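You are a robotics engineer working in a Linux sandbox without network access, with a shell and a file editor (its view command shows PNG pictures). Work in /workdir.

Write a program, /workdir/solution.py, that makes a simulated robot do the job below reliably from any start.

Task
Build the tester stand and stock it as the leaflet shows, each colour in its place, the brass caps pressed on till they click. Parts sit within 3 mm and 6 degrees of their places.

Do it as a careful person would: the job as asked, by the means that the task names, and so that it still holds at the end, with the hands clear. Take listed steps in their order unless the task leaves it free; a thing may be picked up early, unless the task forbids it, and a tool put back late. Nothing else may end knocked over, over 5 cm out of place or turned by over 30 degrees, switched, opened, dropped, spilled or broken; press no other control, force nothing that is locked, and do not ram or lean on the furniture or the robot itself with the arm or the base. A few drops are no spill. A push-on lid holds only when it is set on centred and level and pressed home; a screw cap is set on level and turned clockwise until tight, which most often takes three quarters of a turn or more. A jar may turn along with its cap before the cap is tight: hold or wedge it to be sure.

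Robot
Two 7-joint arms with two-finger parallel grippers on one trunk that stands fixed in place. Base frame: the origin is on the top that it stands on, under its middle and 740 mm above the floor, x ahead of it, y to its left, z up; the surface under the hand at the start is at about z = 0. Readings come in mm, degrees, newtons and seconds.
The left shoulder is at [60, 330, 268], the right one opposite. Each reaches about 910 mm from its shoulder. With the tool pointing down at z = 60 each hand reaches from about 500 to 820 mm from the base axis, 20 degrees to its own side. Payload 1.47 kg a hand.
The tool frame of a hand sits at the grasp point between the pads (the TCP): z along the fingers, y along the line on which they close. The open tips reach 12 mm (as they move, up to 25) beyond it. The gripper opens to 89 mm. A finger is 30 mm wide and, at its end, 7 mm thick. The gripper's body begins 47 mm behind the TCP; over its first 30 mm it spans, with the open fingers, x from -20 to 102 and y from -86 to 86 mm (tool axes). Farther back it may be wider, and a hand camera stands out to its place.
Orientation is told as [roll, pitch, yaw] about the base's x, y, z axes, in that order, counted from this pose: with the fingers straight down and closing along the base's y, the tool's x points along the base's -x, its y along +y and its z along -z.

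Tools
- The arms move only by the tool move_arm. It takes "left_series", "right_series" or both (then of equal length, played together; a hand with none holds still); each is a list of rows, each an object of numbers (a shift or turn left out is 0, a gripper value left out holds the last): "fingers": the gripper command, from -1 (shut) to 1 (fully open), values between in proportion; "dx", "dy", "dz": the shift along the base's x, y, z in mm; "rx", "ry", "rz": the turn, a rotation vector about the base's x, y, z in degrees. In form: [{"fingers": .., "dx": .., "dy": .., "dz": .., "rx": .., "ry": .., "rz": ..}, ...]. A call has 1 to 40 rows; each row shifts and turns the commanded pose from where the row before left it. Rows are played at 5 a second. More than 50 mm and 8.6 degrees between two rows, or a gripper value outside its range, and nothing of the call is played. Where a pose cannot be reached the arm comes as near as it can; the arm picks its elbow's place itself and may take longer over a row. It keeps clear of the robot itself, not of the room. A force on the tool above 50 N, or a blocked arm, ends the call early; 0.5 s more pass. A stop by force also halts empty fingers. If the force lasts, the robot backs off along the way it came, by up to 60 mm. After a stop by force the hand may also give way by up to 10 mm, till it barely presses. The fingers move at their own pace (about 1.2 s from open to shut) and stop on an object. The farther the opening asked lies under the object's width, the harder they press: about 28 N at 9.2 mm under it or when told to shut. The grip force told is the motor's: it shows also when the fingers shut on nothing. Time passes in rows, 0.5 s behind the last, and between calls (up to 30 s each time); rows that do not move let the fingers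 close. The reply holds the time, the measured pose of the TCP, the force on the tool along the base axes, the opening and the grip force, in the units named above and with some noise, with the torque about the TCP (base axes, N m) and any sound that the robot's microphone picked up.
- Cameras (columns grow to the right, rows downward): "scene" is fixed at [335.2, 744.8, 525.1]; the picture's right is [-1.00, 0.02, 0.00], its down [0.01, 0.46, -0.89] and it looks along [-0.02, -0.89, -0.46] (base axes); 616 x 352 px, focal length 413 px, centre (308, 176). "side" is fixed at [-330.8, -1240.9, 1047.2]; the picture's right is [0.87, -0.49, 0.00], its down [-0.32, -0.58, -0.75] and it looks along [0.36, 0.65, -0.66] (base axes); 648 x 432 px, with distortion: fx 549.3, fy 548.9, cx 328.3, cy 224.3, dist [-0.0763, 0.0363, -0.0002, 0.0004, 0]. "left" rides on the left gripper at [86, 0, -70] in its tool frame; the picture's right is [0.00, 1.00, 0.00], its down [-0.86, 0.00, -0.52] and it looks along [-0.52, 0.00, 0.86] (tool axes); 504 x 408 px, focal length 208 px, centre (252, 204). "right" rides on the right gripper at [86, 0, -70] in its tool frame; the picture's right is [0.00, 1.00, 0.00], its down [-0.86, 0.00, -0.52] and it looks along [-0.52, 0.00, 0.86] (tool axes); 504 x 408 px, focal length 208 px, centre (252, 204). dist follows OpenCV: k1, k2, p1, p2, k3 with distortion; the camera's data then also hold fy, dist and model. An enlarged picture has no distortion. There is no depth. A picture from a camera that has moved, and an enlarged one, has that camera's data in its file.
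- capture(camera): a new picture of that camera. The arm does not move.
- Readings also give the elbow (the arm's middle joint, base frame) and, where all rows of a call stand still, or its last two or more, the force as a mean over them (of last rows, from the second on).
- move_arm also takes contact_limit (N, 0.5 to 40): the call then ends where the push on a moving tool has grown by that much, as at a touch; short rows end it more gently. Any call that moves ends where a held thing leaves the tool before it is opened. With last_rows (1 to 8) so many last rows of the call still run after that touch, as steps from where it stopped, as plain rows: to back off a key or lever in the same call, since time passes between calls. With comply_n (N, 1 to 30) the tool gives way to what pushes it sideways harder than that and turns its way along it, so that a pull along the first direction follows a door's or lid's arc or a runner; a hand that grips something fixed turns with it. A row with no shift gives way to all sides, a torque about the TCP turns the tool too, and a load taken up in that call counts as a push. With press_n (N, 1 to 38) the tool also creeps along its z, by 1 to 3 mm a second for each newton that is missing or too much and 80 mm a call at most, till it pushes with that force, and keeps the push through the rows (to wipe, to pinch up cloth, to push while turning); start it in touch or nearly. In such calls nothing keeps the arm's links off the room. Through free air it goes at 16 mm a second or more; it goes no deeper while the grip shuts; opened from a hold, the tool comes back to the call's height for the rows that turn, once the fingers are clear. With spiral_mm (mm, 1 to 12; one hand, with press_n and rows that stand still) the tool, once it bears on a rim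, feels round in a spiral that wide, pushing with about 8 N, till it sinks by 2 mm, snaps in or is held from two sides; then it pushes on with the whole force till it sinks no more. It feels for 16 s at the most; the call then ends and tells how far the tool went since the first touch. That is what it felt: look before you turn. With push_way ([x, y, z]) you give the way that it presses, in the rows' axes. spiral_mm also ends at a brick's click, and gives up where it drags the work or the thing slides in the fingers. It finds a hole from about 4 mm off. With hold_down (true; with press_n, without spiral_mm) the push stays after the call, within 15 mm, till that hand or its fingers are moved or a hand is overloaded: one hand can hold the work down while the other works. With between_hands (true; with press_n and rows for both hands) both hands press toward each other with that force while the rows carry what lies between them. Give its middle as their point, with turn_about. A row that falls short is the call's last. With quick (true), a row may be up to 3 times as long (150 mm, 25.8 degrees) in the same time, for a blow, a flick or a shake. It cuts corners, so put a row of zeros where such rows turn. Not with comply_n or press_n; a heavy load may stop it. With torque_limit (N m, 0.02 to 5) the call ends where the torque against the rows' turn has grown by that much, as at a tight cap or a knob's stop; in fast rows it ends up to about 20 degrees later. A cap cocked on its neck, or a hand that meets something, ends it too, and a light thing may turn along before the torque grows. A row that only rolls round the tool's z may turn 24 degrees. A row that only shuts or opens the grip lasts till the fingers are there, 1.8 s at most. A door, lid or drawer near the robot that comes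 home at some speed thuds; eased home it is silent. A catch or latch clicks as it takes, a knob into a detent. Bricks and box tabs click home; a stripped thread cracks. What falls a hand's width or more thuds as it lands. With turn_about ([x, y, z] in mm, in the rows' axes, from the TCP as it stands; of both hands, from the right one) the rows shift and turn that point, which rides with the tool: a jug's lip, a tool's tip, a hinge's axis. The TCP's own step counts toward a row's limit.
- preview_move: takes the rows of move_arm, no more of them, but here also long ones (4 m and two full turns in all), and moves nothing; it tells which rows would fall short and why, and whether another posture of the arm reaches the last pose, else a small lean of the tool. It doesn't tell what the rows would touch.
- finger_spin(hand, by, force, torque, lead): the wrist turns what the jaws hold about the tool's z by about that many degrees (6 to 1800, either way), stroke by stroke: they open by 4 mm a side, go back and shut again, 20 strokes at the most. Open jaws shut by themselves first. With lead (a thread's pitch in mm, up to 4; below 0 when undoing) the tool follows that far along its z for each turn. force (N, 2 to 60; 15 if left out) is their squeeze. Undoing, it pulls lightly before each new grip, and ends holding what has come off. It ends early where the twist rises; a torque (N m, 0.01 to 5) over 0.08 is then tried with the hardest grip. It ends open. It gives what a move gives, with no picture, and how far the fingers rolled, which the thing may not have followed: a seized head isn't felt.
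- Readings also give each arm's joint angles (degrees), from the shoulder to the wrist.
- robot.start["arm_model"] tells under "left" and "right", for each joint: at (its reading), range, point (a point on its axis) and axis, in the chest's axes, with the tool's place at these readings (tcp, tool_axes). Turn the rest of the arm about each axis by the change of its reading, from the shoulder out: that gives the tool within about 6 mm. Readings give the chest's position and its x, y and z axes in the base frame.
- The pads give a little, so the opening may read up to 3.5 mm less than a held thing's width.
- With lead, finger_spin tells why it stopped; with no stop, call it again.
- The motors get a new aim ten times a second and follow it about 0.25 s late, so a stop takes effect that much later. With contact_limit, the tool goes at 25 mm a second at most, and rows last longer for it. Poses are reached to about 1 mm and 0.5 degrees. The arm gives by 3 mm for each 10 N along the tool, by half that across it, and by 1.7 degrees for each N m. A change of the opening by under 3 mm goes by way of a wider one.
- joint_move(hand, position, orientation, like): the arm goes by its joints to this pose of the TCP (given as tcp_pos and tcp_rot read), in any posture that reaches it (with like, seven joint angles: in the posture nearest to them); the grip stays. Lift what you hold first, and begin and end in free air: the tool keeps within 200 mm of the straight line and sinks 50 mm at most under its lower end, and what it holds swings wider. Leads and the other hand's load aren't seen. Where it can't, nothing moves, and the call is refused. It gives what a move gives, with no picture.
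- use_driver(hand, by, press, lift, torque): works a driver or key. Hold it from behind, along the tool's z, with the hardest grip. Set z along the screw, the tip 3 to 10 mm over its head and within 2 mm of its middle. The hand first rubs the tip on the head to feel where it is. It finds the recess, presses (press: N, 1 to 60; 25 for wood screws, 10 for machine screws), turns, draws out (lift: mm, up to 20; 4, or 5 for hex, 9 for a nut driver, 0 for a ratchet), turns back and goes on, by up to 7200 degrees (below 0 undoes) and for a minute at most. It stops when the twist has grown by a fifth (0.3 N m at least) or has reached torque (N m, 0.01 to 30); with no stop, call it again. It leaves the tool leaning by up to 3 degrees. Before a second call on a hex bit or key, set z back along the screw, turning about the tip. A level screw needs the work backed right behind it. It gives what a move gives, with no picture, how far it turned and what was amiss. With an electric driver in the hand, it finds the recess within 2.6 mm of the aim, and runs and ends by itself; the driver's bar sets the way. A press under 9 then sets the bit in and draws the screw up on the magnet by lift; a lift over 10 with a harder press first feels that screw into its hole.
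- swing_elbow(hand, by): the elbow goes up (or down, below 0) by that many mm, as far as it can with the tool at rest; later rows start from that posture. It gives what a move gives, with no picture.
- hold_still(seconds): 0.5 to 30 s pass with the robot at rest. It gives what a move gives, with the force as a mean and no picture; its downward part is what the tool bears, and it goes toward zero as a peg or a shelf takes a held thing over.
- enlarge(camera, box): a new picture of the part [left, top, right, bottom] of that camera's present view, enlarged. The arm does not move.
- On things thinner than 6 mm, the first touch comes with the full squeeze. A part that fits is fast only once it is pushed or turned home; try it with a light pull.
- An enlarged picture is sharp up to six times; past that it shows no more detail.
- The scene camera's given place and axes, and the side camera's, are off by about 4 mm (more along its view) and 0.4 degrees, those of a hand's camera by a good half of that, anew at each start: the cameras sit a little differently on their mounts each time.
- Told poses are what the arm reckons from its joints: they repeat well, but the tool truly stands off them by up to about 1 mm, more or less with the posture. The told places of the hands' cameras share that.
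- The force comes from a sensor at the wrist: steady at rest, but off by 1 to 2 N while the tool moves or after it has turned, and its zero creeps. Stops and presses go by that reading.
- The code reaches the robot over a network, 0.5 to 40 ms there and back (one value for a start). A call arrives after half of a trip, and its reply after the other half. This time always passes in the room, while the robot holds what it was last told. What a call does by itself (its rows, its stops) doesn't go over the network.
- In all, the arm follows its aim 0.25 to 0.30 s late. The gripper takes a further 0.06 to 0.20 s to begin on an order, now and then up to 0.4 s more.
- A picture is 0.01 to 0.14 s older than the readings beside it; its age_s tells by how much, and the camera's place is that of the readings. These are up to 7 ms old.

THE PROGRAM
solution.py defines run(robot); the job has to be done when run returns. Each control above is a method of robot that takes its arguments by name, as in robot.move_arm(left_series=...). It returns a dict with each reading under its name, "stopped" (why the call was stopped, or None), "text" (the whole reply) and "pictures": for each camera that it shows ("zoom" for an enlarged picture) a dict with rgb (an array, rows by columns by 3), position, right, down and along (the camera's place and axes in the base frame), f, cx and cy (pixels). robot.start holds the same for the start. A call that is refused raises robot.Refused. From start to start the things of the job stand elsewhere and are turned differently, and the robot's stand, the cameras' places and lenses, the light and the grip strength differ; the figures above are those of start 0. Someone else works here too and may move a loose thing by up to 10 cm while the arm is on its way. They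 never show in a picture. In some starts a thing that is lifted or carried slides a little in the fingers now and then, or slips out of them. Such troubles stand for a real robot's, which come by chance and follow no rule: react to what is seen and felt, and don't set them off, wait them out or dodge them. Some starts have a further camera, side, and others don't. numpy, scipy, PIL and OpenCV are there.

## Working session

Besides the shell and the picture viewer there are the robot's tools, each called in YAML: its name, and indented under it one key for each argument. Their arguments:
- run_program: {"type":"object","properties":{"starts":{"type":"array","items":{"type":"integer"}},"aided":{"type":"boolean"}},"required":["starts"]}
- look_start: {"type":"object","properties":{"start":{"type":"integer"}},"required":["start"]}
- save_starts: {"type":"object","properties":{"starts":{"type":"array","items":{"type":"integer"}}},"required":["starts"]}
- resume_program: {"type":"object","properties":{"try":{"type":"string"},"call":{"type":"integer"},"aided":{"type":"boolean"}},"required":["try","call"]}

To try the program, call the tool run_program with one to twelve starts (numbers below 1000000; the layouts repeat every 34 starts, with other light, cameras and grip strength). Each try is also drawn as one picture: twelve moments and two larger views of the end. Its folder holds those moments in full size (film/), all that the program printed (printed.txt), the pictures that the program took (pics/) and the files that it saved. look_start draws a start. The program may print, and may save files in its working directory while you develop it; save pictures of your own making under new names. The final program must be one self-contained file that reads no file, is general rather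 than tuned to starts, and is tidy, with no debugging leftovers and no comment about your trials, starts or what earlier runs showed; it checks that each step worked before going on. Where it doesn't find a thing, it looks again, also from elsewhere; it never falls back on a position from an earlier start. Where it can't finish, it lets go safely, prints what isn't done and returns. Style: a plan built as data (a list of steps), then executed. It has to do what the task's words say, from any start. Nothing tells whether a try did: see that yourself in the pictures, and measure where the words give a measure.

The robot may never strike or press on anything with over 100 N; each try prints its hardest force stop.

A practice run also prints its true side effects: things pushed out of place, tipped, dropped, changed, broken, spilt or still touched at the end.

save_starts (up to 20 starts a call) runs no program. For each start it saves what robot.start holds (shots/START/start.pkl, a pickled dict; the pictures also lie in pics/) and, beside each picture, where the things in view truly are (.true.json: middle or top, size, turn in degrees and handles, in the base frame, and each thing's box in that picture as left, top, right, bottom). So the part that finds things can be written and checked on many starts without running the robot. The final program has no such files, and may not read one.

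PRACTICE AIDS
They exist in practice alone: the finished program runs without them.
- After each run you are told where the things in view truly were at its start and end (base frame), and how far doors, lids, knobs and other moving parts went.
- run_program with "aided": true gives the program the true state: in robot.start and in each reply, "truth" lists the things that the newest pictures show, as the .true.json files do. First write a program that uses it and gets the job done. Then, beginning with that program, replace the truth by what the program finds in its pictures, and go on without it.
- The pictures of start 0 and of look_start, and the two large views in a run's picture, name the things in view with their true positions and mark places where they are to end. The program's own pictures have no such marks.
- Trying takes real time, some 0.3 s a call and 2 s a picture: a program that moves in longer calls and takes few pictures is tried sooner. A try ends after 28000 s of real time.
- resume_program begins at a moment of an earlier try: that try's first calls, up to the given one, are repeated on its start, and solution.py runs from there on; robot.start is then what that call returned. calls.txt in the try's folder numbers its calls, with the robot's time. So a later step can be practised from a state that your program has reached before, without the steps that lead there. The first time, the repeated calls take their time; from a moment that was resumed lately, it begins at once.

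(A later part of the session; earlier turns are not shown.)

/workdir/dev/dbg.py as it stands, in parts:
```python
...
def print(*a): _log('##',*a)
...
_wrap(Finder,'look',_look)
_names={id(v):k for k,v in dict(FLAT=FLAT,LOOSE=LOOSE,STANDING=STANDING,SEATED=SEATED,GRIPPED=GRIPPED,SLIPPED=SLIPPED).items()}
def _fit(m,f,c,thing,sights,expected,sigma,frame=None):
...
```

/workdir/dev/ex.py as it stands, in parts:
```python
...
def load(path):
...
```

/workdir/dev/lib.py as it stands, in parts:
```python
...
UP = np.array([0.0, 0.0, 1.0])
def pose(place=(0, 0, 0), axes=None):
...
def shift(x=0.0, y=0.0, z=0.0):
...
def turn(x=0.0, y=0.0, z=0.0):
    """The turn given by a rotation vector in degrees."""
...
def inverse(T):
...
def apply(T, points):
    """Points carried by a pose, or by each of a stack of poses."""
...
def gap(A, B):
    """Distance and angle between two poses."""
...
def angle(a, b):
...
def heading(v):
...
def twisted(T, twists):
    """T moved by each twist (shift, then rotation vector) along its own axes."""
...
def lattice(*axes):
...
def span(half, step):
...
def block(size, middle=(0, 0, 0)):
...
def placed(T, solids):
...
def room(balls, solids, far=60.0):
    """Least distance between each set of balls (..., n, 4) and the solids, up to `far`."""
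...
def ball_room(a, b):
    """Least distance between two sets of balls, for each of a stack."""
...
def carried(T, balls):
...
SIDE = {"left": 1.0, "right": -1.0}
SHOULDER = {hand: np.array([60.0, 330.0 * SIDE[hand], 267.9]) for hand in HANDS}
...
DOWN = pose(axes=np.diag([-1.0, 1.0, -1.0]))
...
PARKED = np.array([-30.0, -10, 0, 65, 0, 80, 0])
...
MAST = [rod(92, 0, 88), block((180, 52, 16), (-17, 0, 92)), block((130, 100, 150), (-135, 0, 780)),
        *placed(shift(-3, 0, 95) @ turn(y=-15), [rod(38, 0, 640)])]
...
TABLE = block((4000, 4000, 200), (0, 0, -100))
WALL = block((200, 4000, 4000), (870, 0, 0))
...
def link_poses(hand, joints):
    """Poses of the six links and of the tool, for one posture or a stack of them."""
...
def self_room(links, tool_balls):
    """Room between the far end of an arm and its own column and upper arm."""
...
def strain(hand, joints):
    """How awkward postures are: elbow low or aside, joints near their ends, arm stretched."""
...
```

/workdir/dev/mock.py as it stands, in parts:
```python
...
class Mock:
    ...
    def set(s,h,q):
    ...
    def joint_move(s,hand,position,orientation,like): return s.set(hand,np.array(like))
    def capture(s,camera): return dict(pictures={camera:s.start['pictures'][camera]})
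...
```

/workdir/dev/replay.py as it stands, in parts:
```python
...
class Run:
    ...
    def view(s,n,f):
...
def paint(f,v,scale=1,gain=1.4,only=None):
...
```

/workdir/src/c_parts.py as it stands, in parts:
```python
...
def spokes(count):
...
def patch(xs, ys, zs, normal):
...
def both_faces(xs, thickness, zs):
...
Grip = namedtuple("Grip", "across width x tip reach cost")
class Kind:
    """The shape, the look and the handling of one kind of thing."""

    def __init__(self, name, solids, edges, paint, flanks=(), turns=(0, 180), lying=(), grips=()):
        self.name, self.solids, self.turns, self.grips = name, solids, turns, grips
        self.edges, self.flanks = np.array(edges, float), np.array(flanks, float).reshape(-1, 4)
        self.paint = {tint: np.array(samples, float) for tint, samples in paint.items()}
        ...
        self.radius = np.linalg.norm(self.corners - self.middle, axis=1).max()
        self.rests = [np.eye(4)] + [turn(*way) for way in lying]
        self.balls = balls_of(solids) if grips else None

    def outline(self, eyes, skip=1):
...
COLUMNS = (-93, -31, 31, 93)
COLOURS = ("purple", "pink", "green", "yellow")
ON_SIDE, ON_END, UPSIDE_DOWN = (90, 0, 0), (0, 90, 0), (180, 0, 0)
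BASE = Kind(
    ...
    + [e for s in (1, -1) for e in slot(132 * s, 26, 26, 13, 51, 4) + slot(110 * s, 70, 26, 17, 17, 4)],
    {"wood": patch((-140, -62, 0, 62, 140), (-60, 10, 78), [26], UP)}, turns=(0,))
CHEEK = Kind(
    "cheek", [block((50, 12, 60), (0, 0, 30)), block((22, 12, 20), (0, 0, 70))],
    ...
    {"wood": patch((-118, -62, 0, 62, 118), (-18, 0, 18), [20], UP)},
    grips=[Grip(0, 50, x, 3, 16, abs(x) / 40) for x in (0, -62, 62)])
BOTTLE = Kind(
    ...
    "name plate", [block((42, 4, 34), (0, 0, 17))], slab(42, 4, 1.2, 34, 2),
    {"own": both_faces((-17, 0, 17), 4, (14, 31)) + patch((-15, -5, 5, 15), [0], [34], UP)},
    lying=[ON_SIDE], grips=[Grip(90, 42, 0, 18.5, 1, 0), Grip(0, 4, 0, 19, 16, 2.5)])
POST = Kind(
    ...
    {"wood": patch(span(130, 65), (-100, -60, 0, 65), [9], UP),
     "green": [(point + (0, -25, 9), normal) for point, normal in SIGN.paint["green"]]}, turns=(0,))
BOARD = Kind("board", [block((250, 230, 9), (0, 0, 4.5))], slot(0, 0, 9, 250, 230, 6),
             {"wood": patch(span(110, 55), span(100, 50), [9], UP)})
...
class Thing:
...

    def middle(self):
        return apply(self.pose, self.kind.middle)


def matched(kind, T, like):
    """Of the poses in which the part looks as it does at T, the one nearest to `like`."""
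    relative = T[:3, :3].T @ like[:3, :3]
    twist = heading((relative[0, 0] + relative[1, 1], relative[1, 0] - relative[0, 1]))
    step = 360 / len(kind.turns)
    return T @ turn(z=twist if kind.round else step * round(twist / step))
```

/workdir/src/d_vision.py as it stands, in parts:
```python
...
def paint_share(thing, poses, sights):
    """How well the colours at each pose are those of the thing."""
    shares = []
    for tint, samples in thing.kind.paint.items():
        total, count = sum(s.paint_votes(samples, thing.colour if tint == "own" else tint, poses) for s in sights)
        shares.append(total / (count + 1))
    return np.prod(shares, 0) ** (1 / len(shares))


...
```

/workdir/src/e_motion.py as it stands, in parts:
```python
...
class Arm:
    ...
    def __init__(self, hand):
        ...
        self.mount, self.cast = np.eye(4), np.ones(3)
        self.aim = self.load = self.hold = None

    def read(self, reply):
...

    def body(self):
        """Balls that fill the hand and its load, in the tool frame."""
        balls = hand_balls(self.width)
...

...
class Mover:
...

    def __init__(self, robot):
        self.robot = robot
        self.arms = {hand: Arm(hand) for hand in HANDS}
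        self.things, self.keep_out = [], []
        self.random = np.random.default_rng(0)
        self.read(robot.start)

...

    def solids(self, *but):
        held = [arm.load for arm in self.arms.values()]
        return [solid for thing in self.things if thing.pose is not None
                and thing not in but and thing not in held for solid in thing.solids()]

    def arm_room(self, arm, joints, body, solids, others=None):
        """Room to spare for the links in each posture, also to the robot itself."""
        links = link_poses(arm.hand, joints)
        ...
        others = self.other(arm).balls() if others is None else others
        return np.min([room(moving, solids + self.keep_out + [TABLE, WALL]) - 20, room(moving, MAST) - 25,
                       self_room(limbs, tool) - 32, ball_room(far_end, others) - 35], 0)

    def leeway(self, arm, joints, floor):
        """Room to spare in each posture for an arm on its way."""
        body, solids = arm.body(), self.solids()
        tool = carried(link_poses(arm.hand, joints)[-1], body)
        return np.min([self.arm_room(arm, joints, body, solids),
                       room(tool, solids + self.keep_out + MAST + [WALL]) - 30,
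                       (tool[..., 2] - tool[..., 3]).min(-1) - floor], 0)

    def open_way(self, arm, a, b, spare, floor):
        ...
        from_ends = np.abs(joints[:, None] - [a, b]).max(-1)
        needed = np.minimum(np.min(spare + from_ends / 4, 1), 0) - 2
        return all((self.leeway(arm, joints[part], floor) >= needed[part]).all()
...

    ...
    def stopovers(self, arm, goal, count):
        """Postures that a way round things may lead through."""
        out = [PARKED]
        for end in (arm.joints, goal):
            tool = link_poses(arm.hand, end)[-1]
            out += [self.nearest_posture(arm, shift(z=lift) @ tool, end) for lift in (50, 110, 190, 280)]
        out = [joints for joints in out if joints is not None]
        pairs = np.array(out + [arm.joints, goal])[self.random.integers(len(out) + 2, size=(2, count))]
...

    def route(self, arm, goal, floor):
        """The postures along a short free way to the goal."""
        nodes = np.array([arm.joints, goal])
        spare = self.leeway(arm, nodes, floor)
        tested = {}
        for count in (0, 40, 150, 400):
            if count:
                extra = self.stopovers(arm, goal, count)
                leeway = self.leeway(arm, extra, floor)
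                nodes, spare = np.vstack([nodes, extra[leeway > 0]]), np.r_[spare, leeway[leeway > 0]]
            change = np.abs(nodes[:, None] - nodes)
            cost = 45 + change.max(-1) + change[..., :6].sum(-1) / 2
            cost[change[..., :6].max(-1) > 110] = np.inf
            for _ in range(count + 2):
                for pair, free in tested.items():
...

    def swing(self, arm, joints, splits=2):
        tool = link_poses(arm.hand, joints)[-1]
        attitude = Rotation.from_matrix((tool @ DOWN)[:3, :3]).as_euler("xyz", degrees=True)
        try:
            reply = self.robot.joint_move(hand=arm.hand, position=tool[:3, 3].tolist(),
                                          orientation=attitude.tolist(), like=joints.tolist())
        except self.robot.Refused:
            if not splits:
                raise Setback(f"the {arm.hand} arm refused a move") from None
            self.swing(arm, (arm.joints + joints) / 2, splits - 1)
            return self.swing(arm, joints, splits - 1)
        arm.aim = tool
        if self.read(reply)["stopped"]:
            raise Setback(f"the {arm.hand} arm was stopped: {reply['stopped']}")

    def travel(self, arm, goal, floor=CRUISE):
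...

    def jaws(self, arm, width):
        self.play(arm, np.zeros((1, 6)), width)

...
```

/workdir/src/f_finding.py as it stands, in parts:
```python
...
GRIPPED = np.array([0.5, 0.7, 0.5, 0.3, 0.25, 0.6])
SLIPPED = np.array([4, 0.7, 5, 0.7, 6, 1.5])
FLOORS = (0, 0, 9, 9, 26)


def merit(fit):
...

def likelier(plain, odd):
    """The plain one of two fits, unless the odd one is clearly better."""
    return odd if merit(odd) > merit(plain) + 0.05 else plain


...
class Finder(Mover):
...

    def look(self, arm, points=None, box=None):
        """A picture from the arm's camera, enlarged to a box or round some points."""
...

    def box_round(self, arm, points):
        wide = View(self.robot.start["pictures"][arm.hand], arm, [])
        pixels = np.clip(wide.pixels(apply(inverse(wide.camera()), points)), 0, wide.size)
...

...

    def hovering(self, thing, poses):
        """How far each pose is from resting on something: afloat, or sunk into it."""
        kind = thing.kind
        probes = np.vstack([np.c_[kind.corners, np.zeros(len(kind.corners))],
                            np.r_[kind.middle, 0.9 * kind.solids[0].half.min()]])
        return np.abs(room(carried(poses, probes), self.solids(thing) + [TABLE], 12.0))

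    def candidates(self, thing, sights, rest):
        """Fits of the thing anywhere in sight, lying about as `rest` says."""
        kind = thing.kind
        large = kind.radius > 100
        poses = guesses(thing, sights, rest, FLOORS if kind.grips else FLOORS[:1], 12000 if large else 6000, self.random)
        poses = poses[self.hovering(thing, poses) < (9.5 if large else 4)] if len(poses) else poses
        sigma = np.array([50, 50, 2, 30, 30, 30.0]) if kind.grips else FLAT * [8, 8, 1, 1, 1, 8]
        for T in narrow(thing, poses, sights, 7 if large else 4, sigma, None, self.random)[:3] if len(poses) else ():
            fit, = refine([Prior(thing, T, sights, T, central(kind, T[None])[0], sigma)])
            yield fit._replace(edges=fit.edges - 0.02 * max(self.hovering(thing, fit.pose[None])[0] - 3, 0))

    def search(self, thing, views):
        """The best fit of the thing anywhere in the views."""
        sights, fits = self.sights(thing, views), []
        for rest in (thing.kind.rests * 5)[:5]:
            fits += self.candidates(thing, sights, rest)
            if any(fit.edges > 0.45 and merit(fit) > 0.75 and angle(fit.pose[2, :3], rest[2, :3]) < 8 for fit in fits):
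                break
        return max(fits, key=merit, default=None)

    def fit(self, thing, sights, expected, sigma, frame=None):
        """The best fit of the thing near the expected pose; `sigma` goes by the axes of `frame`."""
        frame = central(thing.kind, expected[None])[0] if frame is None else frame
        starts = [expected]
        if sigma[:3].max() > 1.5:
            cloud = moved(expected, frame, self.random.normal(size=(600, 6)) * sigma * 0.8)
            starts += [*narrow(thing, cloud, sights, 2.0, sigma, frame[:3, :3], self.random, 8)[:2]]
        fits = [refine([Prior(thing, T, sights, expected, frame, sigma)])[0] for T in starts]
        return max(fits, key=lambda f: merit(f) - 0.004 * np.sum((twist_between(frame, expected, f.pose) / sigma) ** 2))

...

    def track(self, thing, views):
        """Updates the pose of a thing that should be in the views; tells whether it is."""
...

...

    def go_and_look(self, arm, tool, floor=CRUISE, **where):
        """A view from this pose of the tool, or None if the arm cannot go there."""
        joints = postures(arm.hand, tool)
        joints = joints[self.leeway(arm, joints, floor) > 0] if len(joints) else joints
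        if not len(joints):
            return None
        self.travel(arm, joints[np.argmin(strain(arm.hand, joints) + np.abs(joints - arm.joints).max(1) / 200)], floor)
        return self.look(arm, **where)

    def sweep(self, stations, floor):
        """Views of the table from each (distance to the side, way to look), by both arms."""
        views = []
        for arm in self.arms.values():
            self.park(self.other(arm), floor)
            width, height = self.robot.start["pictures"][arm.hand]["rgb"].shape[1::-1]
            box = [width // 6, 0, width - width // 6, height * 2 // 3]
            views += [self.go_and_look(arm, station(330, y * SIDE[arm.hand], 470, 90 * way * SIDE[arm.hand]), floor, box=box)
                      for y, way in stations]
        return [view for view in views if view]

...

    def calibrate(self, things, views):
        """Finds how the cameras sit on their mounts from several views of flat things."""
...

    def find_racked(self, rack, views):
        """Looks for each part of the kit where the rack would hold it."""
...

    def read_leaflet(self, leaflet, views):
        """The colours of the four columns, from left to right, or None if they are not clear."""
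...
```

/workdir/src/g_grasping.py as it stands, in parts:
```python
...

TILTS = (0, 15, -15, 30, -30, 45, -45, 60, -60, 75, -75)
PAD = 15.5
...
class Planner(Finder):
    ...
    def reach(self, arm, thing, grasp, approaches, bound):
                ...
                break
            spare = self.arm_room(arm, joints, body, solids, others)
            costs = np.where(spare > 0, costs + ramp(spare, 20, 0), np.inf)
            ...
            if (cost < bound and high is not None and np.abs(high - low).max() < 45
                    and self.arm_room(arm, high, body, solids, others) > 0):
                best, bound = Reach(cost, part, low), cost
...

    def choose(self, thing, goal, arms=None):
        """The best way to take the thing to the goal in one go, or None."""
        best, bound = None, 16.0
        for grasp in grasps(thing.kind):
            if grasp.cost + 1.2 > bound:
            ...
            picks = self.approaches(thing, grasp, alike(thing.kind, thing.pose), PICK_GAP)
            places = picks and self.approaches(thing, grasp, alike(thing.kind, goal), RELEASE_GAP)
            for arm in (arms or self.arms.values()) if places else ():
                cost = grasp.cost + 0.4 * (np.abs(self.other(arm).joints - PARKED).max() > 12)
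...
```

View /workdir/m.png

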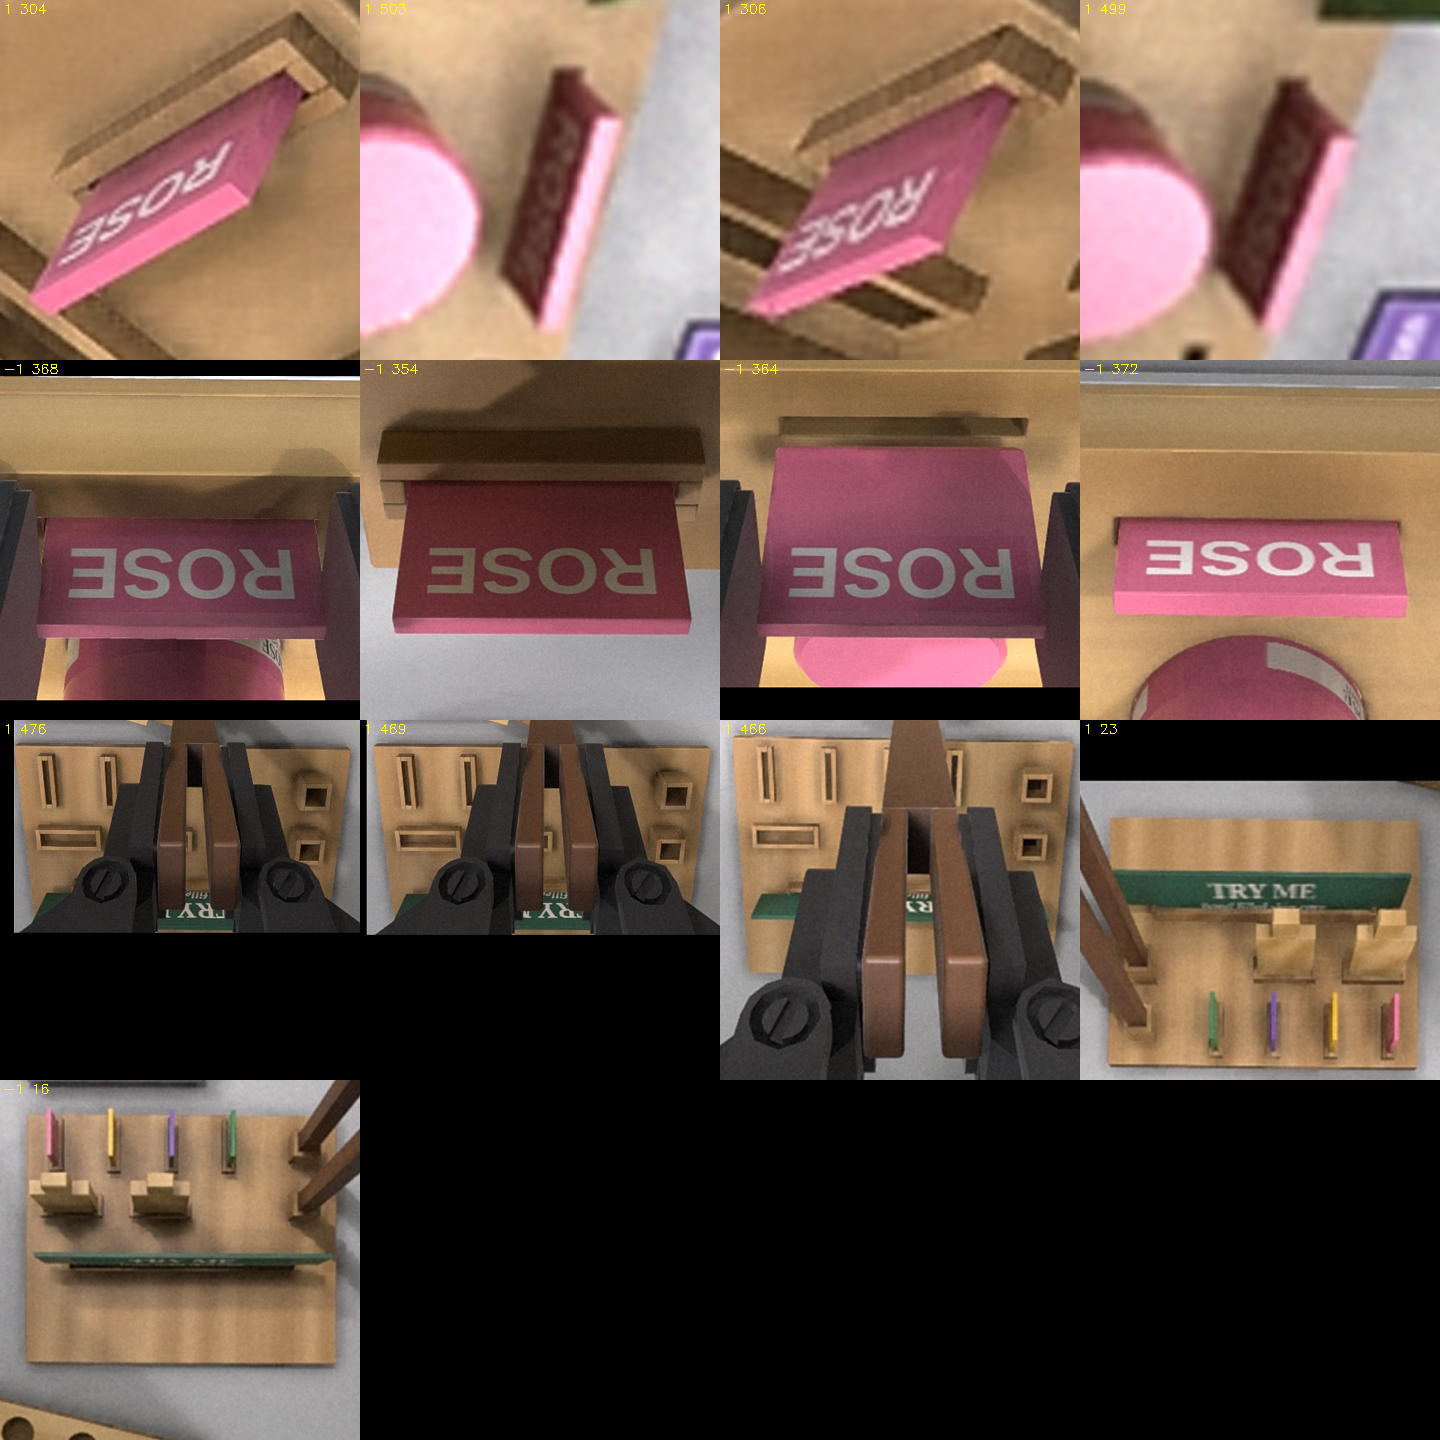

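```bash
cd /workdir && cp -r src /tmp/src_v1 && python3 - <<'EOF'
import re
def sub(path, old, new, count=1):
    s=open(path).read()
    assert s.count(old)>=1, (path, old)
    open(path,'w').write(s.replace(old,new,count))

# ---- parts
p='src/c_parts.py'
sub(p,'''    def __init__(self, name, solids, edges, paint, flanks=(), turns=(0, 180), lying=(), grips=()):
        self.name, self.solids, self.turns, self.grips = name, solids, turns, grips
''','''    def __init__(self, name, solids, edges, paint, flanks=(), turns=(0, 180), lying=(), grips=(), core=None):
        self.name, self.solids, self.turns, self.grips = name, solids, turns, grips
        self.core = [core] if core else solids
''')
sub(p,'''    """The shape, the look and the handling of one kind of thing."""
''','''    """The shape, the look and the handling of one kind of thing; no holes reach into its core."""
''')
sub(p,'''        self.rests = [np.eye(4)] + [turn(*way) for way in lying]
''','''        self.rests = [np.eye(4)] + [turn(*way) for way in lying]
        self.flip = pose(self.middle) @ turn(y=180) @ pose(-self.middle)
''')
sub(p,'''(-60, 10, 78), [26], UP)}, turns=(0,))''','''(-60, 10, 78), [26], UP)},
    turns=(0,), core=block((300, 172, 10), (0, 0, 5)))''')
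sub(p,'''    grips=[Grip(0, 50, x, 3, 16, abs(x) / 40) for x in (0, -62, 62)])''','''    grips=[Grip(0, 50, x, 3, 16, abs(x) / 40) for x in (0, -62, 62)], core=block((290, 50, 5), (0, 0, 2.5)))''')
sub(p,'''    {"own": both_faces((-17, 0, 17), 4, (14, 31)) + patch((-15, -5, 5, 15), [0], [34], UP)},
    lying=[ON_SIDE], grips=[Grip(90, 42, 0, 18.5, 1, 0), Grip(0, 4, 0, 19, 16, 2.5)])''','''    {"own": both_faces(span(14, 4.7), 4, (6, 9, 12)) + both_faces((-17, 0, 17), 4, (18, 31.5))
     + patch((-15, -5, 5, 15), [0], [34], UP)
     + [p for s in (1, -1) for p in patch([21 * s], [0], (4, 12, 20, 28), (s, 0, 0))]},
    lying=[ON_SIDE], grips=[Grip(90, 42, 0, 18.5, 1, 0), Grip(0, 4, 0, 19, 16, 3)])''')
sub(p,'''for point, normal in SIGN.paint["green"]]}, turns=(0,))''','''for point, normal in SIGN.paint["green"]]},
    turns=(0,), core=block((300, 240, 9), (0, 0, 4.5)))''')
sub(p,'''    def middle(self):
        return apply(self.pose, self.kind.middle)
''','''    def middle(self):
        return apply(self.pose, self.kind.middle)

    def corners(self):
        return apply(self.pose, self.kind.corners)

    def upright(self):
        return angle(self.pose[:3, 2], UP) < 10
''')

# ---- vision
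p='src/d_vision.py'
sub(p,'''    shares = []
    for tint, samples in thing.kind.paint.items():
        total, count = sum(s.paint_votes(samples, thing.colour if tint == "own" else tint, poses) for s in sights)
        shares.append(total / (count + 1))
    return np.prod(shares, 0) ** (1 / len(shares))
''','''    total, count = np.stack([
        sum(s.paint_votes(samples, thing.colour if tint == "own" else tint, poses) for s in sights)
        for tint, samples in thing.kind.paint.items()], 1)
    weight = np.minimum(count, 2) + 0.1
    return np.prod(((total + 0.02) / (count + 1)) ** (weight / weight.sum(0)), 0)
''')

# ---- motion
p='src/e_motion.py'
sub(p,'''        self.aim = self.load = self.hold = None
''','''        self.aim = self.load = self.hold = self.gripped = None
''')
sub(p,'''    def body(self):
''','''    def check_load(self):
        """The jaws shut further when their load slips out."""
        if self.load and self.width < self.gripped - 2.5:
            thing, self.load = self.load, None
            thing.pose = None
            raise Setback(f"the {thing} slipped out of the fingers")

    def body(self):
''')
sub(p,'''        for arm in self.arms.values():
            arm.read(reply)
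        return reply
''','''        for arm in self.arms.values():
            arm.read(reply)
        for arm in self.arms.values():
            arm.check_load()
        return reply
''')
sub(p,'''    def solids(self, *but):
        held = [arm.load for arm in self.arms.values()]
        return [solid for thing in self.things if thing.pose is not None
                and thing not in but and thing not in held for solid in thing.solids()]
''','''    def resting(self, *but):
        """The things with a known place on the table."""
        held = [arm.load for arm in self.arms.values()]
        return [thing for thing in self.things if thing.pose is not None and thing not in (*but, *held)]

    def solids(self, *but):
        return [solid for thing in self.resting(*but) for solid in thing.solids()]
''')
sub(p,'''        """Room to spare for the links in each posture, also to the robot itself."""''','''        """Room that the links have to spare in each posture: to things, mast, arm and other arm."""''')
sub(p,'''        return np.min([room(moving, solids + self.keep_out + [TABLE, WALL]) - 20, room(moving, MAST) - 25,
                       self_room(limbs, tool) - 32, ball_room(far_end, others) - 35], 0)
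''','''        return np.stack([room(moving, solids + self.keep_out + [TABLE, WALL]) - 20, room(moving, MAST) - 25,
                         self_room(limbs, tool) - 32, ball_room(far_end, others) - 35], -1)
''')
sub(p,'''        """Room to spare in each posture for an arm on its way."""''','''        """Each kind of room that an arm on its way has to spare, for each posture."""''')
sub(p,'''        return np.min([self.arm_room(arm, joints, body, solids),
                       room(tool, solids + self.keep_out + MAST + [WALL]) - 30,
                       (tool[..., 2] - tool[..., 3]).min(-1) - floor], 0)
''','''        return np.c_[self.arm_room(arm, joints, body, solids),
                     room(tool, solids + self.keep_out + MAST + [WALL]) - 30,
                     (tool[..., 2] - tool[..., 3]).min(-1) - floor]
''')
sub(p,'''        needed = np.minimum(np.min(spare + from_ends / 4, 1), 0) - 2''','''        needed = np.minimum(np.min(spare + from_ends[..., None] / 4, 1), 0) - 2''')
sub(p,'''        out = [PARKED]
        for end in (arm.joints, goal):
            tool = link_poses(arm.hand, end)[-1]
            out += [self.nearest_posture(arm, shift(z=lift) @ tool, end) for lift in (50, 110, 190, 280)]
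''','''        out, line = [PARKED], np.linspace(arm.joints, goal, 5)
        tools = link_poses(arm.hand, line)[-1]
        tools[:, :3, 3] = np.linspace(tools[0, :3, 3], tools[-1, :3, 3], 5)
        for tool, like in zip(tools, line):
            out += [self.nearest_posture(arm, shift(z=lift) @ tool, like) for lift in (20, 60, 110, 170, 260)]
''')
sub(p,'''        """The postures along a short free way to the goal."""
        nodes = np.array([arm.joints, goal])
        spare = self.leeway(arm, nodes, floor)
        tested = {}
        for count in (0, 40, 150, 400):
            if count:
                extra = self.stopovers(arm, goal, count)
                leeway = self.leeway(arm, extra, floor)
                nodes, spare = np.vstack([nodes, extra[leeway > 0]]), np.r_[spare, leeway[leeway > 0]]
            change = np.abs(nodes[:, None] - nodes)
            cost = 45 + change.max(-1) + change[..., :6].sum(-1) / 2
            cost[change[..., :6].max(-1) > 110] = np.inf
''','''        """The postures along a short free way to the goal; a load is carried as low as may be."""
        nodes = np.array([arm.joints, goal])
        spare = self.leeway(arm, nodes, floor)
        tested = {}
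        for count, ceiling in ((0, 0), (40, 130), (150, 220), (400, np.inf)):
            if count:
                extra = self.stopovers(arm, goal, count)
                leeway = self.leeway(arm, extra, floor)
                clear = leeway.min(1) > 0
                nodes, spare = np.vstack([nodes, extra[clear]]), np.vstack([spare, leeway[clear]])
            change = np.abs(nodes[:, None] - nodes)
            excess = np.maximum(spare[:, -1] - spare[:2, -1].max(), 0) * bool(arm.load)
            cost = 45 + change.max(-1) + change[..., :6].sum(-1) / 2 + excess
            cost[(change[..., :6].max(-1) > 110) | (excess > ceiling)] = np.inf
''')
sub(p,'''    def swing(self, arm, joints, splits=2):
        tool = link_poses(arm.hand, joints)[-1]
        attitude = Rotation.from_matrix((tool @ DOWN)[:3, :3]).as_euler("xyz", degrees=True)
        try:
            reply = self.robot.joint_move(hand=arm.hand, position=tool[:3, 3].tolist(),
                                          orientation=attitude.tolist(), like=joints.tolist())
        except self.robot.Refused:
            if not splits:
                raise Setback(f"the {arm.hand} arm refused a move") from None
            self.swing(arm, (arm.joints + joints) / 2, splits - 1)
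            return self.swing(arm, joints, splits - 1)
        arm.aim = tool
        if self.read(reply)["stopped"]:
            raise Setback(f"the {arm.hand} arm was stopped: {reply['stopped']}")
''','''    def joint_move(self, arm, tool, like):
        """Moves by the joints; tells whether the robot took the order."""
        attitude = Rotation.from_matrix((tool @ DOWN)[:3, :3]).as_euler("xyz", degrees=True)
        try:
            reply = self.robot.joint_move(hand=arm.hand, position=tool[:3, 3].tolist(),
                                          orientation=attitude.tolist(), like=like.tolist())
        except self.robot.Refused:
            return False
        arm.aim = tool
        if self.read(reply)["stopped"]:
            raise Setback(f"the {arm.hand} arm was stopped on its way")
        return True

    def swing(self, arm, joints, splits=2):
        if not self.joint_move(arm, link_poses(arm.hand, joints)[-1], joints):
            if not splits:
                raise Setback(f"the {arm.hand} arm refused a move")
            self.swing(arm, (arm.joints + joints) / 2, splits - 1)
            self.swing(arm, joints, splits - 1)
''')
sub(p,'''    def jaws(self, arm, width):
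''','''    def push(self, arm, force, rows):
        """Presses straight down and gives way to the sides."""
        return self.play(arm, np.zeros((rows, 6)), press_n=force, comply_n=2, push_way=[0, 0, -1])

    def wiggle(self, arm, radius):
        """Goes once round a small circle while pressing lightly down."""
        circle = radius * spokes(8)
        shifts = np.diff(np.vstack([0 * UP, circle, circle[0], 0 * UP]), axis=0)
        self.play(arm, np.c_[shifts, 0 * shifts], press_n=3, push_way=[0, 0, -1])

    def ease(self, arm):
        """Ends a push, which has left the commanded pose below the true one."""
        if not self.joint_move(arm, arm.tool, arm.joints):
            self.climb(arm, [0.8 * max(arm.force[2], 0)])
        arm.aim = arm.tool

    def jaws(self, arm, width):
''')

# ---- finding
p='src/f_finding.py'
sub(p,'''SLIPPED = np.array(''','''SLID = np.array([3, 0.7, 6, 0.3, 0.6, 0.6])
SLIPPED = np.array(''')
sub(p,'''FLOORS = (0, 0, 9, 9, 26)
''','''FLOORS = (0, 0, 9, 9, 26)
STAND_LEVELS = (10, 18, 26, 26, 38, 50, 70, 90)
''')
sub(p,'''def likelier(plain, odd):
    """The plain one of two fits, unless the odd one is clearly better."""
    return odd if merit(odd) > merit(plain) + 0.05 else plain
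''','''def refuted(fit):
    """Whether the views show the fit's place well, and nothing like the thing there."""
    return fit.count > 40 and not convincing(fit) and (fit.edges < 0.3 or fit.paint < 0.1)


def likeliest(fits):
    """The first of the fits, unless a later and odder one is clearly better."""
    return fits[np.argmax([merit(fit) - 0.05 * k for k, fit in enumerate(fits)])]
''')
s=open(p).read()
a=s.index('    def hovering('); b=s.index('    def fit(self')
s=s[:a]+'''    def hovering(self, thing, poses):
        """How far each pose is from resting on something: afloat, or sunk into it."""
        kind = thing.kind
        probes = carried(poses, np.vstack([np.c_[kind.corners, np.zeros(len(kind.corners))],
                                           np.r_[kind.middle, 0.9 * kind.solids[0].half.min()]]))
        cores = [solid for other in self.resting(thing) for solid in placed(other.pose, other.kind.core)]
        return np.maximum(room(probes, self.solids(thing) + [TABLE], 12.0), -room(probes, cores + [TABLE], 0.0))

    def candidates(self, thing, sights, rest, floors):
        """Fits of the thing anywhere in sight, lying about as `rest` says on one of the floors."""
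        kind = thing.kind
        large = kind.radius > 100
        poses = guesses(thing, sights, rest, floors, 12000 if large else 6000, self.random)
        poses = poses[self.hovering(thing, poses) < (9.5 if large else 4)] if len(poses) else poses
        sigma = np.array([50, 50, 2, 30, 30, 30.0]) if kind.grips else FLAT * [8, 8, 1, 1, 1, 8]
        for T in narrow(thing, poses, sights, 7 if large else 4, sigma, None, self.random)[:3] if len(poses) else ():
            fit, = refine([Prior(thing, T, sights, T, central(kind, T[None])[0], sigma)])
            yield fit._replace(edges=fit.edges - 0.02 * max(self.hovering(thing, fit.pose[None])[0] - 3, 0))

    def search(self, thing, views, places):
        """The best fit of the thing at one of its usual places, or else anywhere in the views."""
        kind, sights = thing.kind, self.sights(thing, views)
        taken = [other.middle() for other in self.resting(thing) if other.kind.grips]
        fits = [self.fit(thing, sights, T, LOOSE / 3) for T in places
                if all(np.linalg.norm(apply(T, kind.middle) - at) > 15 for at in taken)]
        lays = [(rest, FLOORS if kind.grips else FLOORS[:1]) for rest in (kind.rests * 5)[:5]]
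        lays += [(rest, STAND_LEVELS) for rest in kind.rests * 2 if kind.grips]
        for rest, floors in lays:
            if any(fit.edges > 0.45 and merit(fit) > 0.75
                   and min(angle(fit.pose[2, :3], r[2, :3]) for r in kind.rests) < 8 for fit in fits):
                break
            fits += self.candidates(thing, sights, rest, floors)
        return max(fits, key=merit, default=None)

'''+s[b:]
a=s.index('    def track(self'); b=s.index('    def go_and_look(')
s=s[:a]+'''    def near_fit(self, thing, views):
        """The best fit of a thing near its last pose."""
        kind, T, sights = thing.kind, thing.pose, self.sights(thing, views)
        if not kind.grips:
            return self.fit(thing, sights, stood(kind, T), FLAT)
        fit = self.fit(thing, sights, T, LOOSE)
        if thing.holder:
            return likeliest([self.fit(thing, sights, T, SEATED), fit])
        if thing.upright():
            return likeliest([self.fit(thing, sights, stood(kind, fit.pose), STANDING), fit])
        return max(fit, self.fit(thing, sights, fit.pose @ kind.flip, LOOSE / 3), key=merit)

    def track(self, thing, views):
        """Updates the pose of a thing that should be in the views; tells whether it is."""
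        fit = self.near_fit(thing, views)
        if convincing(fit):
            self.settle(thing, fit.pose)
        return convincing(fit)

    def follow(self, thing, views):
        """Tracks a thing in the newest view, and in all of them if it has not moved meanwhile."""
        before = thing.middle()
        if not self.track(thing, views[-1:]):
            return False
        return np.linalg.norm(thing.middle() - before) > 6 or self.track(thing, views)

    def track_load(self, arm, views):
        """Updates how the load sits in the fingers; tells whether it may be taken to sit so."""
        thing, sights = arm.load, self.sights(arm.load, views)
        pads = arm.tool @ shift(z=12)
        fit = likeliest([self.fit(thing, sights, thing.pose, sigma, pads) for sigma in (GRIPPED, SLID, SLIPPED)])
        if not convincing(fit):
            fit = likeliest([fit, self.fit(thing, sights, thing.pose, SLIPPED * [2, 1, 2, 1, 3, 1], pads)])
        if convincing(fit):
            thing.pose, arm.hold = fit.pose, inverse(arm.tool) @ fit.pose
        return not refuted(fit)

'''+s[b:]
s=s.replace('''        joints = joints[self.leeway(arm, joints, floor) > 0] if''','''        joints = joints[self.leeway(arm, joints, floor).min(1) > 0] if''')
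a=s.index('    def sweep('); b=s.index('    def calibrate(')
s=s[:a]+'''    def sweep(self, floor, varied):
        """Views of the whole table from above, by both arms; if varied, from new places."""
        views = []
        for arm in self.arms.values():
            self.park(self.other(arm), floor)
            width, height = arm.wide["rgb"].shape[1::-1]
            box = [width // 6, 0, width - width // 6, height * 2 // 3]
            for y, yaw in ((520, 90), (270, 90), (400, -90), (130, -90)):
                x, y, z, yaw = [330, y, 470, yaw] + varied * self.random.uniform(-1, 1, 4) * [110, 110, 30, 60]
                side = SIDE[arm.hand]
                views.append(self.go_and_look(arm, station(x, y * side, z, yaw * side), floor, box=box))
        return [view for view in views if view]

    def circle(self, arm, thing, zoom=None):
        """Close views of a thing from all round, enlarged to show `zoom` mm about it."""
        self.park(self.other(arm))
        views, middle = [], thing.middle()
        points = zoom and middle + zoom * lattice((-1, 1), (-1, 1), (0, 0.5))
        for yaw in (-135, -45, 45, 135):
            tools = [pose(middle) @ turn(z=yaw) @ shift(-40, 0, height) @ DOWN for height in (170, 230, 290)]
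            views += itertools.islice(filter(None, (self.go_and_look(arm, T, points=points) for T in tools)), 1)
        return views

'''+s[b:]
a=s.index('    def find_racked('); b=s.index('    def read_leaflet(')
s=s[:a]+s[b:]
s=s.replace('''        wide = View(self.robot.start["pictures"][arm.hand], arm, [])''','''        wide = View(arm.wide, arm, [])''')
s=s.replace('''    def look(self, arm, points=None, box=None):''','''    def __init__(self, robot):
        super().__init__(robot)
        for arm in self.arms.values():
            arm.wide = robot.capture(camera=arm.hand)["pictures"][arm.hand]

    def look(self, arm, points=None, box=None):''')
s=s.replace('''        if not len(joints):
            return None
        self.travel(arm, joints[np.argmin(strain(arm.hand, joints) + np.abs(joints - arm.joints).max(1) / 200)], floor)
        return self.look(arm, **where)''','''        if not len(joints):
            return None
        try:
            self.travel(arm, joints[np.argmin(strain(arm.hand, joints) + np.abs(joints - arm.joints).max(1) / 200)], floor)
        except Setback:
            return None
        return self.look(arm, **where)''')
open(p,'w').write(s)
sub('src/e_motion.py','''        self.aim = self.load = self.hold = self.gripped = None''','''        self.aim = self.wide = self.load = self.hold = self.gripped = None''')

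# ---- grasping
p='src/g_grasping.py'
sub(p,'''spare = self.arm_room(arm, joints, body, solids, others)''','''spare = self.arm_room(arm, joints, body, solids, others).min(1)''')
sub(p,'''self.arm_room(arm, high, body, solids, others) > 0''','''self.arm_room(arm, high, body, solids, others).min() > 0''')
sub(p,'''60, -60, 75, -75)''','''60, -60, 75, -75, 90, -90)''')
sub(p,'''    def choose(self, thing, goal, arms=None):
        """The best way to take the thing to the goal in one go, or None."""
        best, bound = None, 16.0
        for grasp in grasps(thing.kind):''','''    def choose(self, thing, goals, options):
        """The best of the optional grasps to take the thing to one of the goals, or None."""
        best, bound = None, 16.0
        goals = [T for goal in goals for T in alike(thing.kind, goal)]
        for grasp in options:''')
sub(p,'''alike(thing.kind, goal), RELEASE_GAP)
            for arm in (arms or self.arms.values()) if places else ():''','''goals, RELEASE_GAP)
            for arm in self.arms.values() if places else ():''')
EOF
cat > src/h_building.py <<'EOF'


# ---------------------------------------------------------------- the plan


class Step:
    """One part goes `depth` deep into its seat: a pose on the base, or on the table if `aside`."""

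    def __init__(self, kind, colour, seat, depth, bearers=(), click=False, aside=False):
        self.kind, self.colour, self.seat, self.depth = kind, colour, seat, depth
        self.bearers, self.click, self.aside = bearers, click, aside
        self.thing, self.clicked, self.setbacks = None, False, 0

    def __str__(self):
        return f"{Thing(self.kind, self.colour)} at {self.seat[0, 3]:+.0f} mm"


def leaflet_steps(colours):
    """The leaflet's steps in their order, for these colours of the columns."""
    columns = list(zip(colours, COLUMNS))
    cheeks = [Step(CHEEK, None, shift(x, 26, 10) @ turn(z=90), 16) for x in (-132, 132)]
    shelf = Step(SHELF, None, shift(0, 26, 70), 20, cheeks)
    bottles = [Step(BOTTLE, colour, shift(x, 26, 75), 15, [shelf]) for colour, x in columns]
    jars = [Step(JAR, colour, shift(x, -32, 10), 16) for colour, x in columns]
    plates = [Step(PLATE, colour, shift(x, -72, 10), 16) for colour, x in columns]
    posts = [Step(POST, None, shift(x, 70, 4), 22) for x in (-110, 110)]
    sign = Step(SIGN, None, shift(0, 70, 160), 66, posts)
    caps = [Step(CAP, None, shift(z=212) @ post.seat, 10, [post], click=True) for post in posts]
    return [*cheeks, shelf, *bottles, *jars, *plates, *posts, sign, *caps]


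def misfit(kind, T, wanted):
    """How far the worst corner of the part is from where it is wanted."""
    return np.linalg.norm(apply(T, kind.corners) - apply(matched(kind, wanted, T), kind.corners), axis=1).max()


# ---------------------------------------------------------------- keeping track of the table


class Surveyor(Planner):
    """Knows the things of the job and where their seats are."""

    def __init__(self, robot):
        super().__init__(robot)
        self.leaflet, self.base, self.rack, self.board = (Thing(kind) for kind in (LEAFLET, BASE, RACK, BOARD))
        self.layout = leaflet_steps(COLOURS)
        self.parts = [Thing(step.kind, step.colour) for step in self.layout]
        self.things = [self.base, self.leaflet, self.rack, self.board, *self.parts]
        self.parts.sort(key=lambda part: all(part.kind is not kind for kind, *_ in RACK_PLACES))

    def usual_places(self, kind):
        places = [(self.rack, T) for held, T, _ in RACK_PLACES if held is kind]
        places += [(self.base, step.seat) for step in self.layout
                   if step.kind is kind or (step.kind, kind) == (JAR, BOTTLE)]
        return [holder.pose @ T for holder, T in places if holder.pose is not None]

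    def find(self, things, views):
        """Searches the views for those of the things that have no pose."""
        for thing in things:
            if thing.pose is None:
                fit = self.search(thing, views, self.usual_places(thing.kind))
                if convincing(fit):
                    thing.pose, thing.holder = fit.pose, None
                    self.track(thing, views)

    def refresh(self, views):
        """Brings the poses up to date; what is not at its place any more is searched for."""
        for thing in self.resting():
            fit = self.near_fit(thing, views)
            if convincing(fit):
                self.settle(thing, fit.pose)
            elif refuted(fit):
                thing.pose = None
        self.find(self.things[:4] + self.parts, views)

    def handier(self, thing):
        """The arms, that one first which gets round the thing more easily."""
        return sorted(self.arms.values(), key=lambda arm: abs(np.linalg.norm(thing.middle() - SHOULDER[arm.hand]) - 450))

    def inspect(self, thing, zoom):
        """Looks at a thing and its neighbours closely, from all round."""
        views = []
        for arm in self.handier(thing):
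            if len(views) < 3:
                views += self.circle(arm, thing, zoom)
        if views:
            self.refresh(views)

    def survey(self):
        """Finds everything on the table, and reads the colours of the columns off the leaflet."""
        flat, views, colours = [self.base, self.rack, self.board], [], None
        self.keep_out = [UNSEEN] + fences(-520, 520)
        for again in range(3):
            views += self.sweep(UNSEEN_TOP + 30, bool(again))
            for arm in self.arms.values():
                arm.cast = colour_cast([arm.wide["rgb"]] + [view.rgb for view in views if view.arm is arm])
            for count in (1, 4):
                self.find(self.things[:count], views)
                self.calibrate(flat, views)
            self.find(self.parts, views)
            colours = self.leaflet.pose is not None and self.read_leaflet(self.leaflet, views)
            if colours and len(self.resting()) == len(self.things):
                break
        if not colours or self.base.pose is None:
            raise Setback("the base is not found" if colours else "the leaflet cannot be read")
        sides = [thing.middle()[1] for thing in self.resting()]
        self.keep_out = fences(min(sides) - 120, max(sides) + 120)
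        for arm in reversed(self.arms.values()):
            views += self.circle(arm, min(
                (thing for thing in flat if thing.pose is not None),
                key=lambda t: abs(np.linalg.norm(t.middle() - SHOULDER[arm.hand]) - 450) - 130 * (t is self.base)))
        self.calibrate(flat, views)
        return colours

    def seat(self, step):
        """Where the part has to end, given how the base and the bearers really stand."""
        if step.aside:
            return step.seat
        T = self.base.pose @ step.seat
        if len(step.bearers) == 1:
            bearer, = step.bearers
            drawn = self.base.pose @ bearer.seat
            return matched(bearer.kind, bearer.thing.pose, drawn) @ inverse(drawn) @ T
        if step.bearers:
            first, second = (apply(b.thing.pose, UP * b.kind.corners[:, 2].max()) for b in step.bearers)
            return pose([*(first + second)[:2] / 2, T[2, 3]]) @ turn(z=heading(second - first))
        return T

    def suited(self, step):
        return [thing for thing in self.parts if (thing.kind, thing.colour) == (step.kind, step.colour)]

    def sits(self, thing, step):
        if thing.pose is None or self.base.pose is None:
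            return False
        wanted = matched(thing.kind, self.base.pose @ step.seat, thing.pose)
        off = thing.middle() - apply(wanted, thing.kind.middle)
        return np.hypot(*off[:2]) < 3 + step.seat[2, 3] / 50 and abs(off[2]) < 3 and gap(thing.pose, wanted)[1] < 6

    def undone(self, steps):
        """Notes which part sits in each seat, and gives the steps that are still to do."""
        for thing in self.parts:
            thing.holder = None
        for step in steps:
            step.thing = next((thing for thing in self.suited(step) if self.sits(thing, step)), None)
            step.clicked &= step.thing is not None
            if step.thing:
                step.thing.holder = self.base
        return [step for step in steps if not step.thing or step.click != step.clicked]


# ---------------------------------------------------------------- building

WIGGLES = (1.0, 1.7, 2.5, 3.3)
TRIES = 8


class Builder(Surveyor):
    """Carries out the steps."""

    def pick(self, thing, choice, wary):
        """Takes the thing; looks at it on the way down, and if wary also at its neighbours."""
        arm, grasp = choice.arm, choice.grasp
        self.park(self.other(arm))
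        self.hover(arm, choice.pick.part @ inverse(grasp.hold), choice.pick.joints)
        wide = [self.look(arm)] if wary else []
        for other in self.resting(thing) if wary else ():
            near = other.kind.grips and not other.holder and np.linalg.norm(other.middle() - thing.middle()) < 200
            if near and refuted(self.near_fit(other, wide)):
                raise Setback(f"the {other} is not where it was")
        views = []
        for height in (22, 0):
            views.append(self.look(arm, thing.corners()))
            if not self.follow(thing, views):
                raise Setback(f"the {thing} is not where it was")
            part = matched(thing.kind, thing.pose, choice.pick.part)
            if misfit(thing.kind, part, choice.pick.part) > 12:
                raise Setback(f"the {thing} has moved")
            tool = part @ inverse(grasp.hold)
            self.glide(arm, shift(z=height) @ tool, 30 if height else 3,
                       width=grasp.width + PICK_GAP, contact_limit=8 if height else 5)
            if arm.tool[2, 3] > tool[2, 3] + height + 3:
                raise Setback(f"something is in the way of the {thing}")
        self.jaws(arm, 0)
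        if not -3.8 < arm.width - grasp.width < 2 or arm.width < 1.5:
            raise Setback(f"the jaws missed the {thing}")
        offset = twist_between(arm.tool, arm.tool @ grasp.hold, part)
        arm.load, arm.gripped, thing.holder = thing, arm.width, None
        arm.hold = twisted(np.eye(4), offset * [1, 0, 1, 0, 1, 0])[0] @ grasp.hold
        self.rise(arm)

    def take_aim(self, arm, step, load_too):
        """Sees where the seat is, and how the load sits in the fingers; gives the tool's goal."""
        thing = arm.load
        near = np.vstack([thing.corners(), apply(self.seat(step), thing.kind.corners)])
        views = [self.look(arm), self.look(arm, near)]
        if load_too and not self.track_load(arm, views):
            raise Setback(f"the {thing} is not seen in the fingers")
        if not step.aside and not self.track(self.base, views):
            raise Setback("the base is not where it was")
        for bearer in step.bearers:
            self.track(bearer.thing, views)
        return matched(thing.kind, self.seat(step), thing.pose) @ inverse(arm.hold)

    def line_up(self, arm, step):
        """Brings the load to just above its seat; tells whether the way there was free."""
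        tool = self.take_aim(arm, step, True)
        if not self.glide(arm, shift(z=step.depth + 5) @ tool, contact_limit=5):
            return False
        tool = self.take_aim(arm, step, False)
        for _ in range(3):
            if misfit(step.kind, shift(z=arm.tool[2, 3] - tool[2, 3]) @ tool @ arm.hold, arm.load.pose) < 0.6:
                break
            self.glide(arm, shift(z=step.depth + 4) @ tool @ inverse(arm.tool) @ arm.aim, contact_limit=5)
        return True

    def sink(self, arm, step):
        """Lowers the load into its seat, wiggling where it catches; tells whether it is home."""
        def proud():
            return arm.load.pose[2, 3] - self.seat(step)[2, 3]

        levels = np.r_[np.arange(proud(), step.depth - 4, -0.9), np.arange(step.depth - 4.5, 4, -2.8), 3, 2, 1, 0, -1]
        self.climb(arm, np.diff(levels[-41:]), contact_limit=3)
        radii, before = list(WIGGLES), step.depth - 2
        while proud() > 2.5 and (radii or proud() < before - 2):
            sinking, before = proud() < before - 2, proud()
            if sinking:
                self.push(arm, 6, int(3 + proud() / 3))
            else:
                self.wiggle(arm, radii.pop(0))
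        if -3 < proud() < step.depth - 4:
            self.push(arm, 8, 4)
        if step.click and -3 < proud() < step.depth - 2:
            for force in (12, 16, 20, 25, 30, 38):
                reply = self.push(arm, force, 6)
                print("CAP", force, proud(), arm.force, reply["text"][-200:])
                if "click" in reply["text"]:
                    step.clicked = True
                    break
        print("SINK", step, "proud %.1f" % proud(), "wiggles", len(WIGGLES) - len(radii))
        self.ease(arm)
        return abs(proud()) < 2.5 or step.clicked or step.kind in (POST, SIGN) and abs(proud()) < 7.5

    def release(self, arm):
        arm.load = None
        self.jaws(arm, arm.width + RELEASE_GAP + 1)
        self.rise(arm)

    def put(self, arm, step, reach):
        """Carries the load to the step's seat, puts it in and lets go."""
        self.hover(arm, reach.part @ inverse(arm.hold), reach.joints)
        for _ in range(4):
            if self.line_up(arm, step) and self.sink(arm, step):
                return self.release(arm)
            self.track_load(arm, [self.look(arm), self.look(arm, arm.load.corners())])
            tool = matched(step.kind, self.seat(step), arm.load.pose) @ inverse(arm.hold)
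            if arm.tool[2, 3] < tool[2, 3] + step.depth - 3:
                self.glide(arm, pose([*arm.tool[:2, 3], tool[2, 3] + step.depth + 3], tool[:3, :3]), 3, contact_limit=8)
            self.rise(arm)
        raise Setback(f"the {arm.load} does not go in")

    def transfer(self, thing, step, choice):
        """Takes the thing to the step's seat. If it cannot go in, it is put back."""
        arm = choice.arm
        self.active = arm
        self.pick(thing, choice, wary=not step.setbacks)
        origin = Step(thing.kind, thing.colour, matched(thing.kind, self.origin, choice.pick.part), 12, aside=True)
        try:
            self.put(arm, step, choice.place)
        except Setback:
            if arm.load:
                self.rise(arm)
                self.put(arm, origin, choice.pick)
            raise

    def confirm(self, arm, thing, step):
        """Checks by sight that the part stays in its seat."""
        thing.pose, thing.holder = matched(step.kind, self.seat(step), thing.pose), self.base
        views = [self.look(arm), self.look(arm, thing.corners())]
        self.track(self.base, views)
        seen = self.track(thing, views)
        print("SEEN", step, (inverse(self.base.pose) @ thing.pose)[:3, 3].round(1))
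        if not (seen and self.sits(thing, step)):
            raise Setback(f"the {thing} is not seen in its seat")

    def carry_out(self, step):
        loose = [thing for thing in self.suited(step) if thing is step.thing or not thing.holder]
        for thing in loose:
            if thing.pose is not None and not thing.upright():
                self.inspect(thing, 90)
        loose = [thing for thing in loose if thing.pose is not None]
        if not loose or self.base.pose is None:
            raise Setback("the part or the base is not found")
        choices = [(self.choose(thing, [self.seat(step)], grasps(thing.kind)), thing) for thing in loose]
        choices = [(choice, thing) for choice, thing in choices if choice]
        if not choices:
            raise Setback("no way to take it")
        choice, thing = min(choices, key=lambda option: option[0].cost)
        self.origin = thing.pose
        self.transfer(thing, step, choice)
        self.confirm(choice.arm, thing, step)

    def let_go(self, arm):
        """Frees the hand; a load is first lowered till it rests on something."""
        if arm.load:
            self.glide(arm, shift(z=-arm.load.corners()[:, 2].min() - 3) @ arm.aim, contact_limit=4)
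        arm.load = None
        self.jaws(arm, max(arm.width + RELEASE_GAP + 1, 12))
        self.rise(arm)

    def recover(self, thorough):
        """Frees the hands and finds out how things stand after a setback."""
        arm = self.active
        if arm:
            self.let_go(arm)
            self.refresh([self.look(arm)])
        self.active = None
        if thorough or any(thing.pose is None for thing in (self.base, *self.parts)):
            self.refresh(self.sweep(CRUISE, True))

    def next_step(self, undone):
        """The first step that can be done; among parts of one kind, the least troublesome."""
        ready = [step for step in undone if step.setbacks < TRIES and not set(step.bearers) & set(undone)]
        return min((step for step in ready if step.kind is ready[0].kind), key=lambda step: step.setbacks // 2, default=None)

    def build(self, steps):
        """Does the steps till a last look all round shows that they hold."""
        self.active, reviewed = None, False
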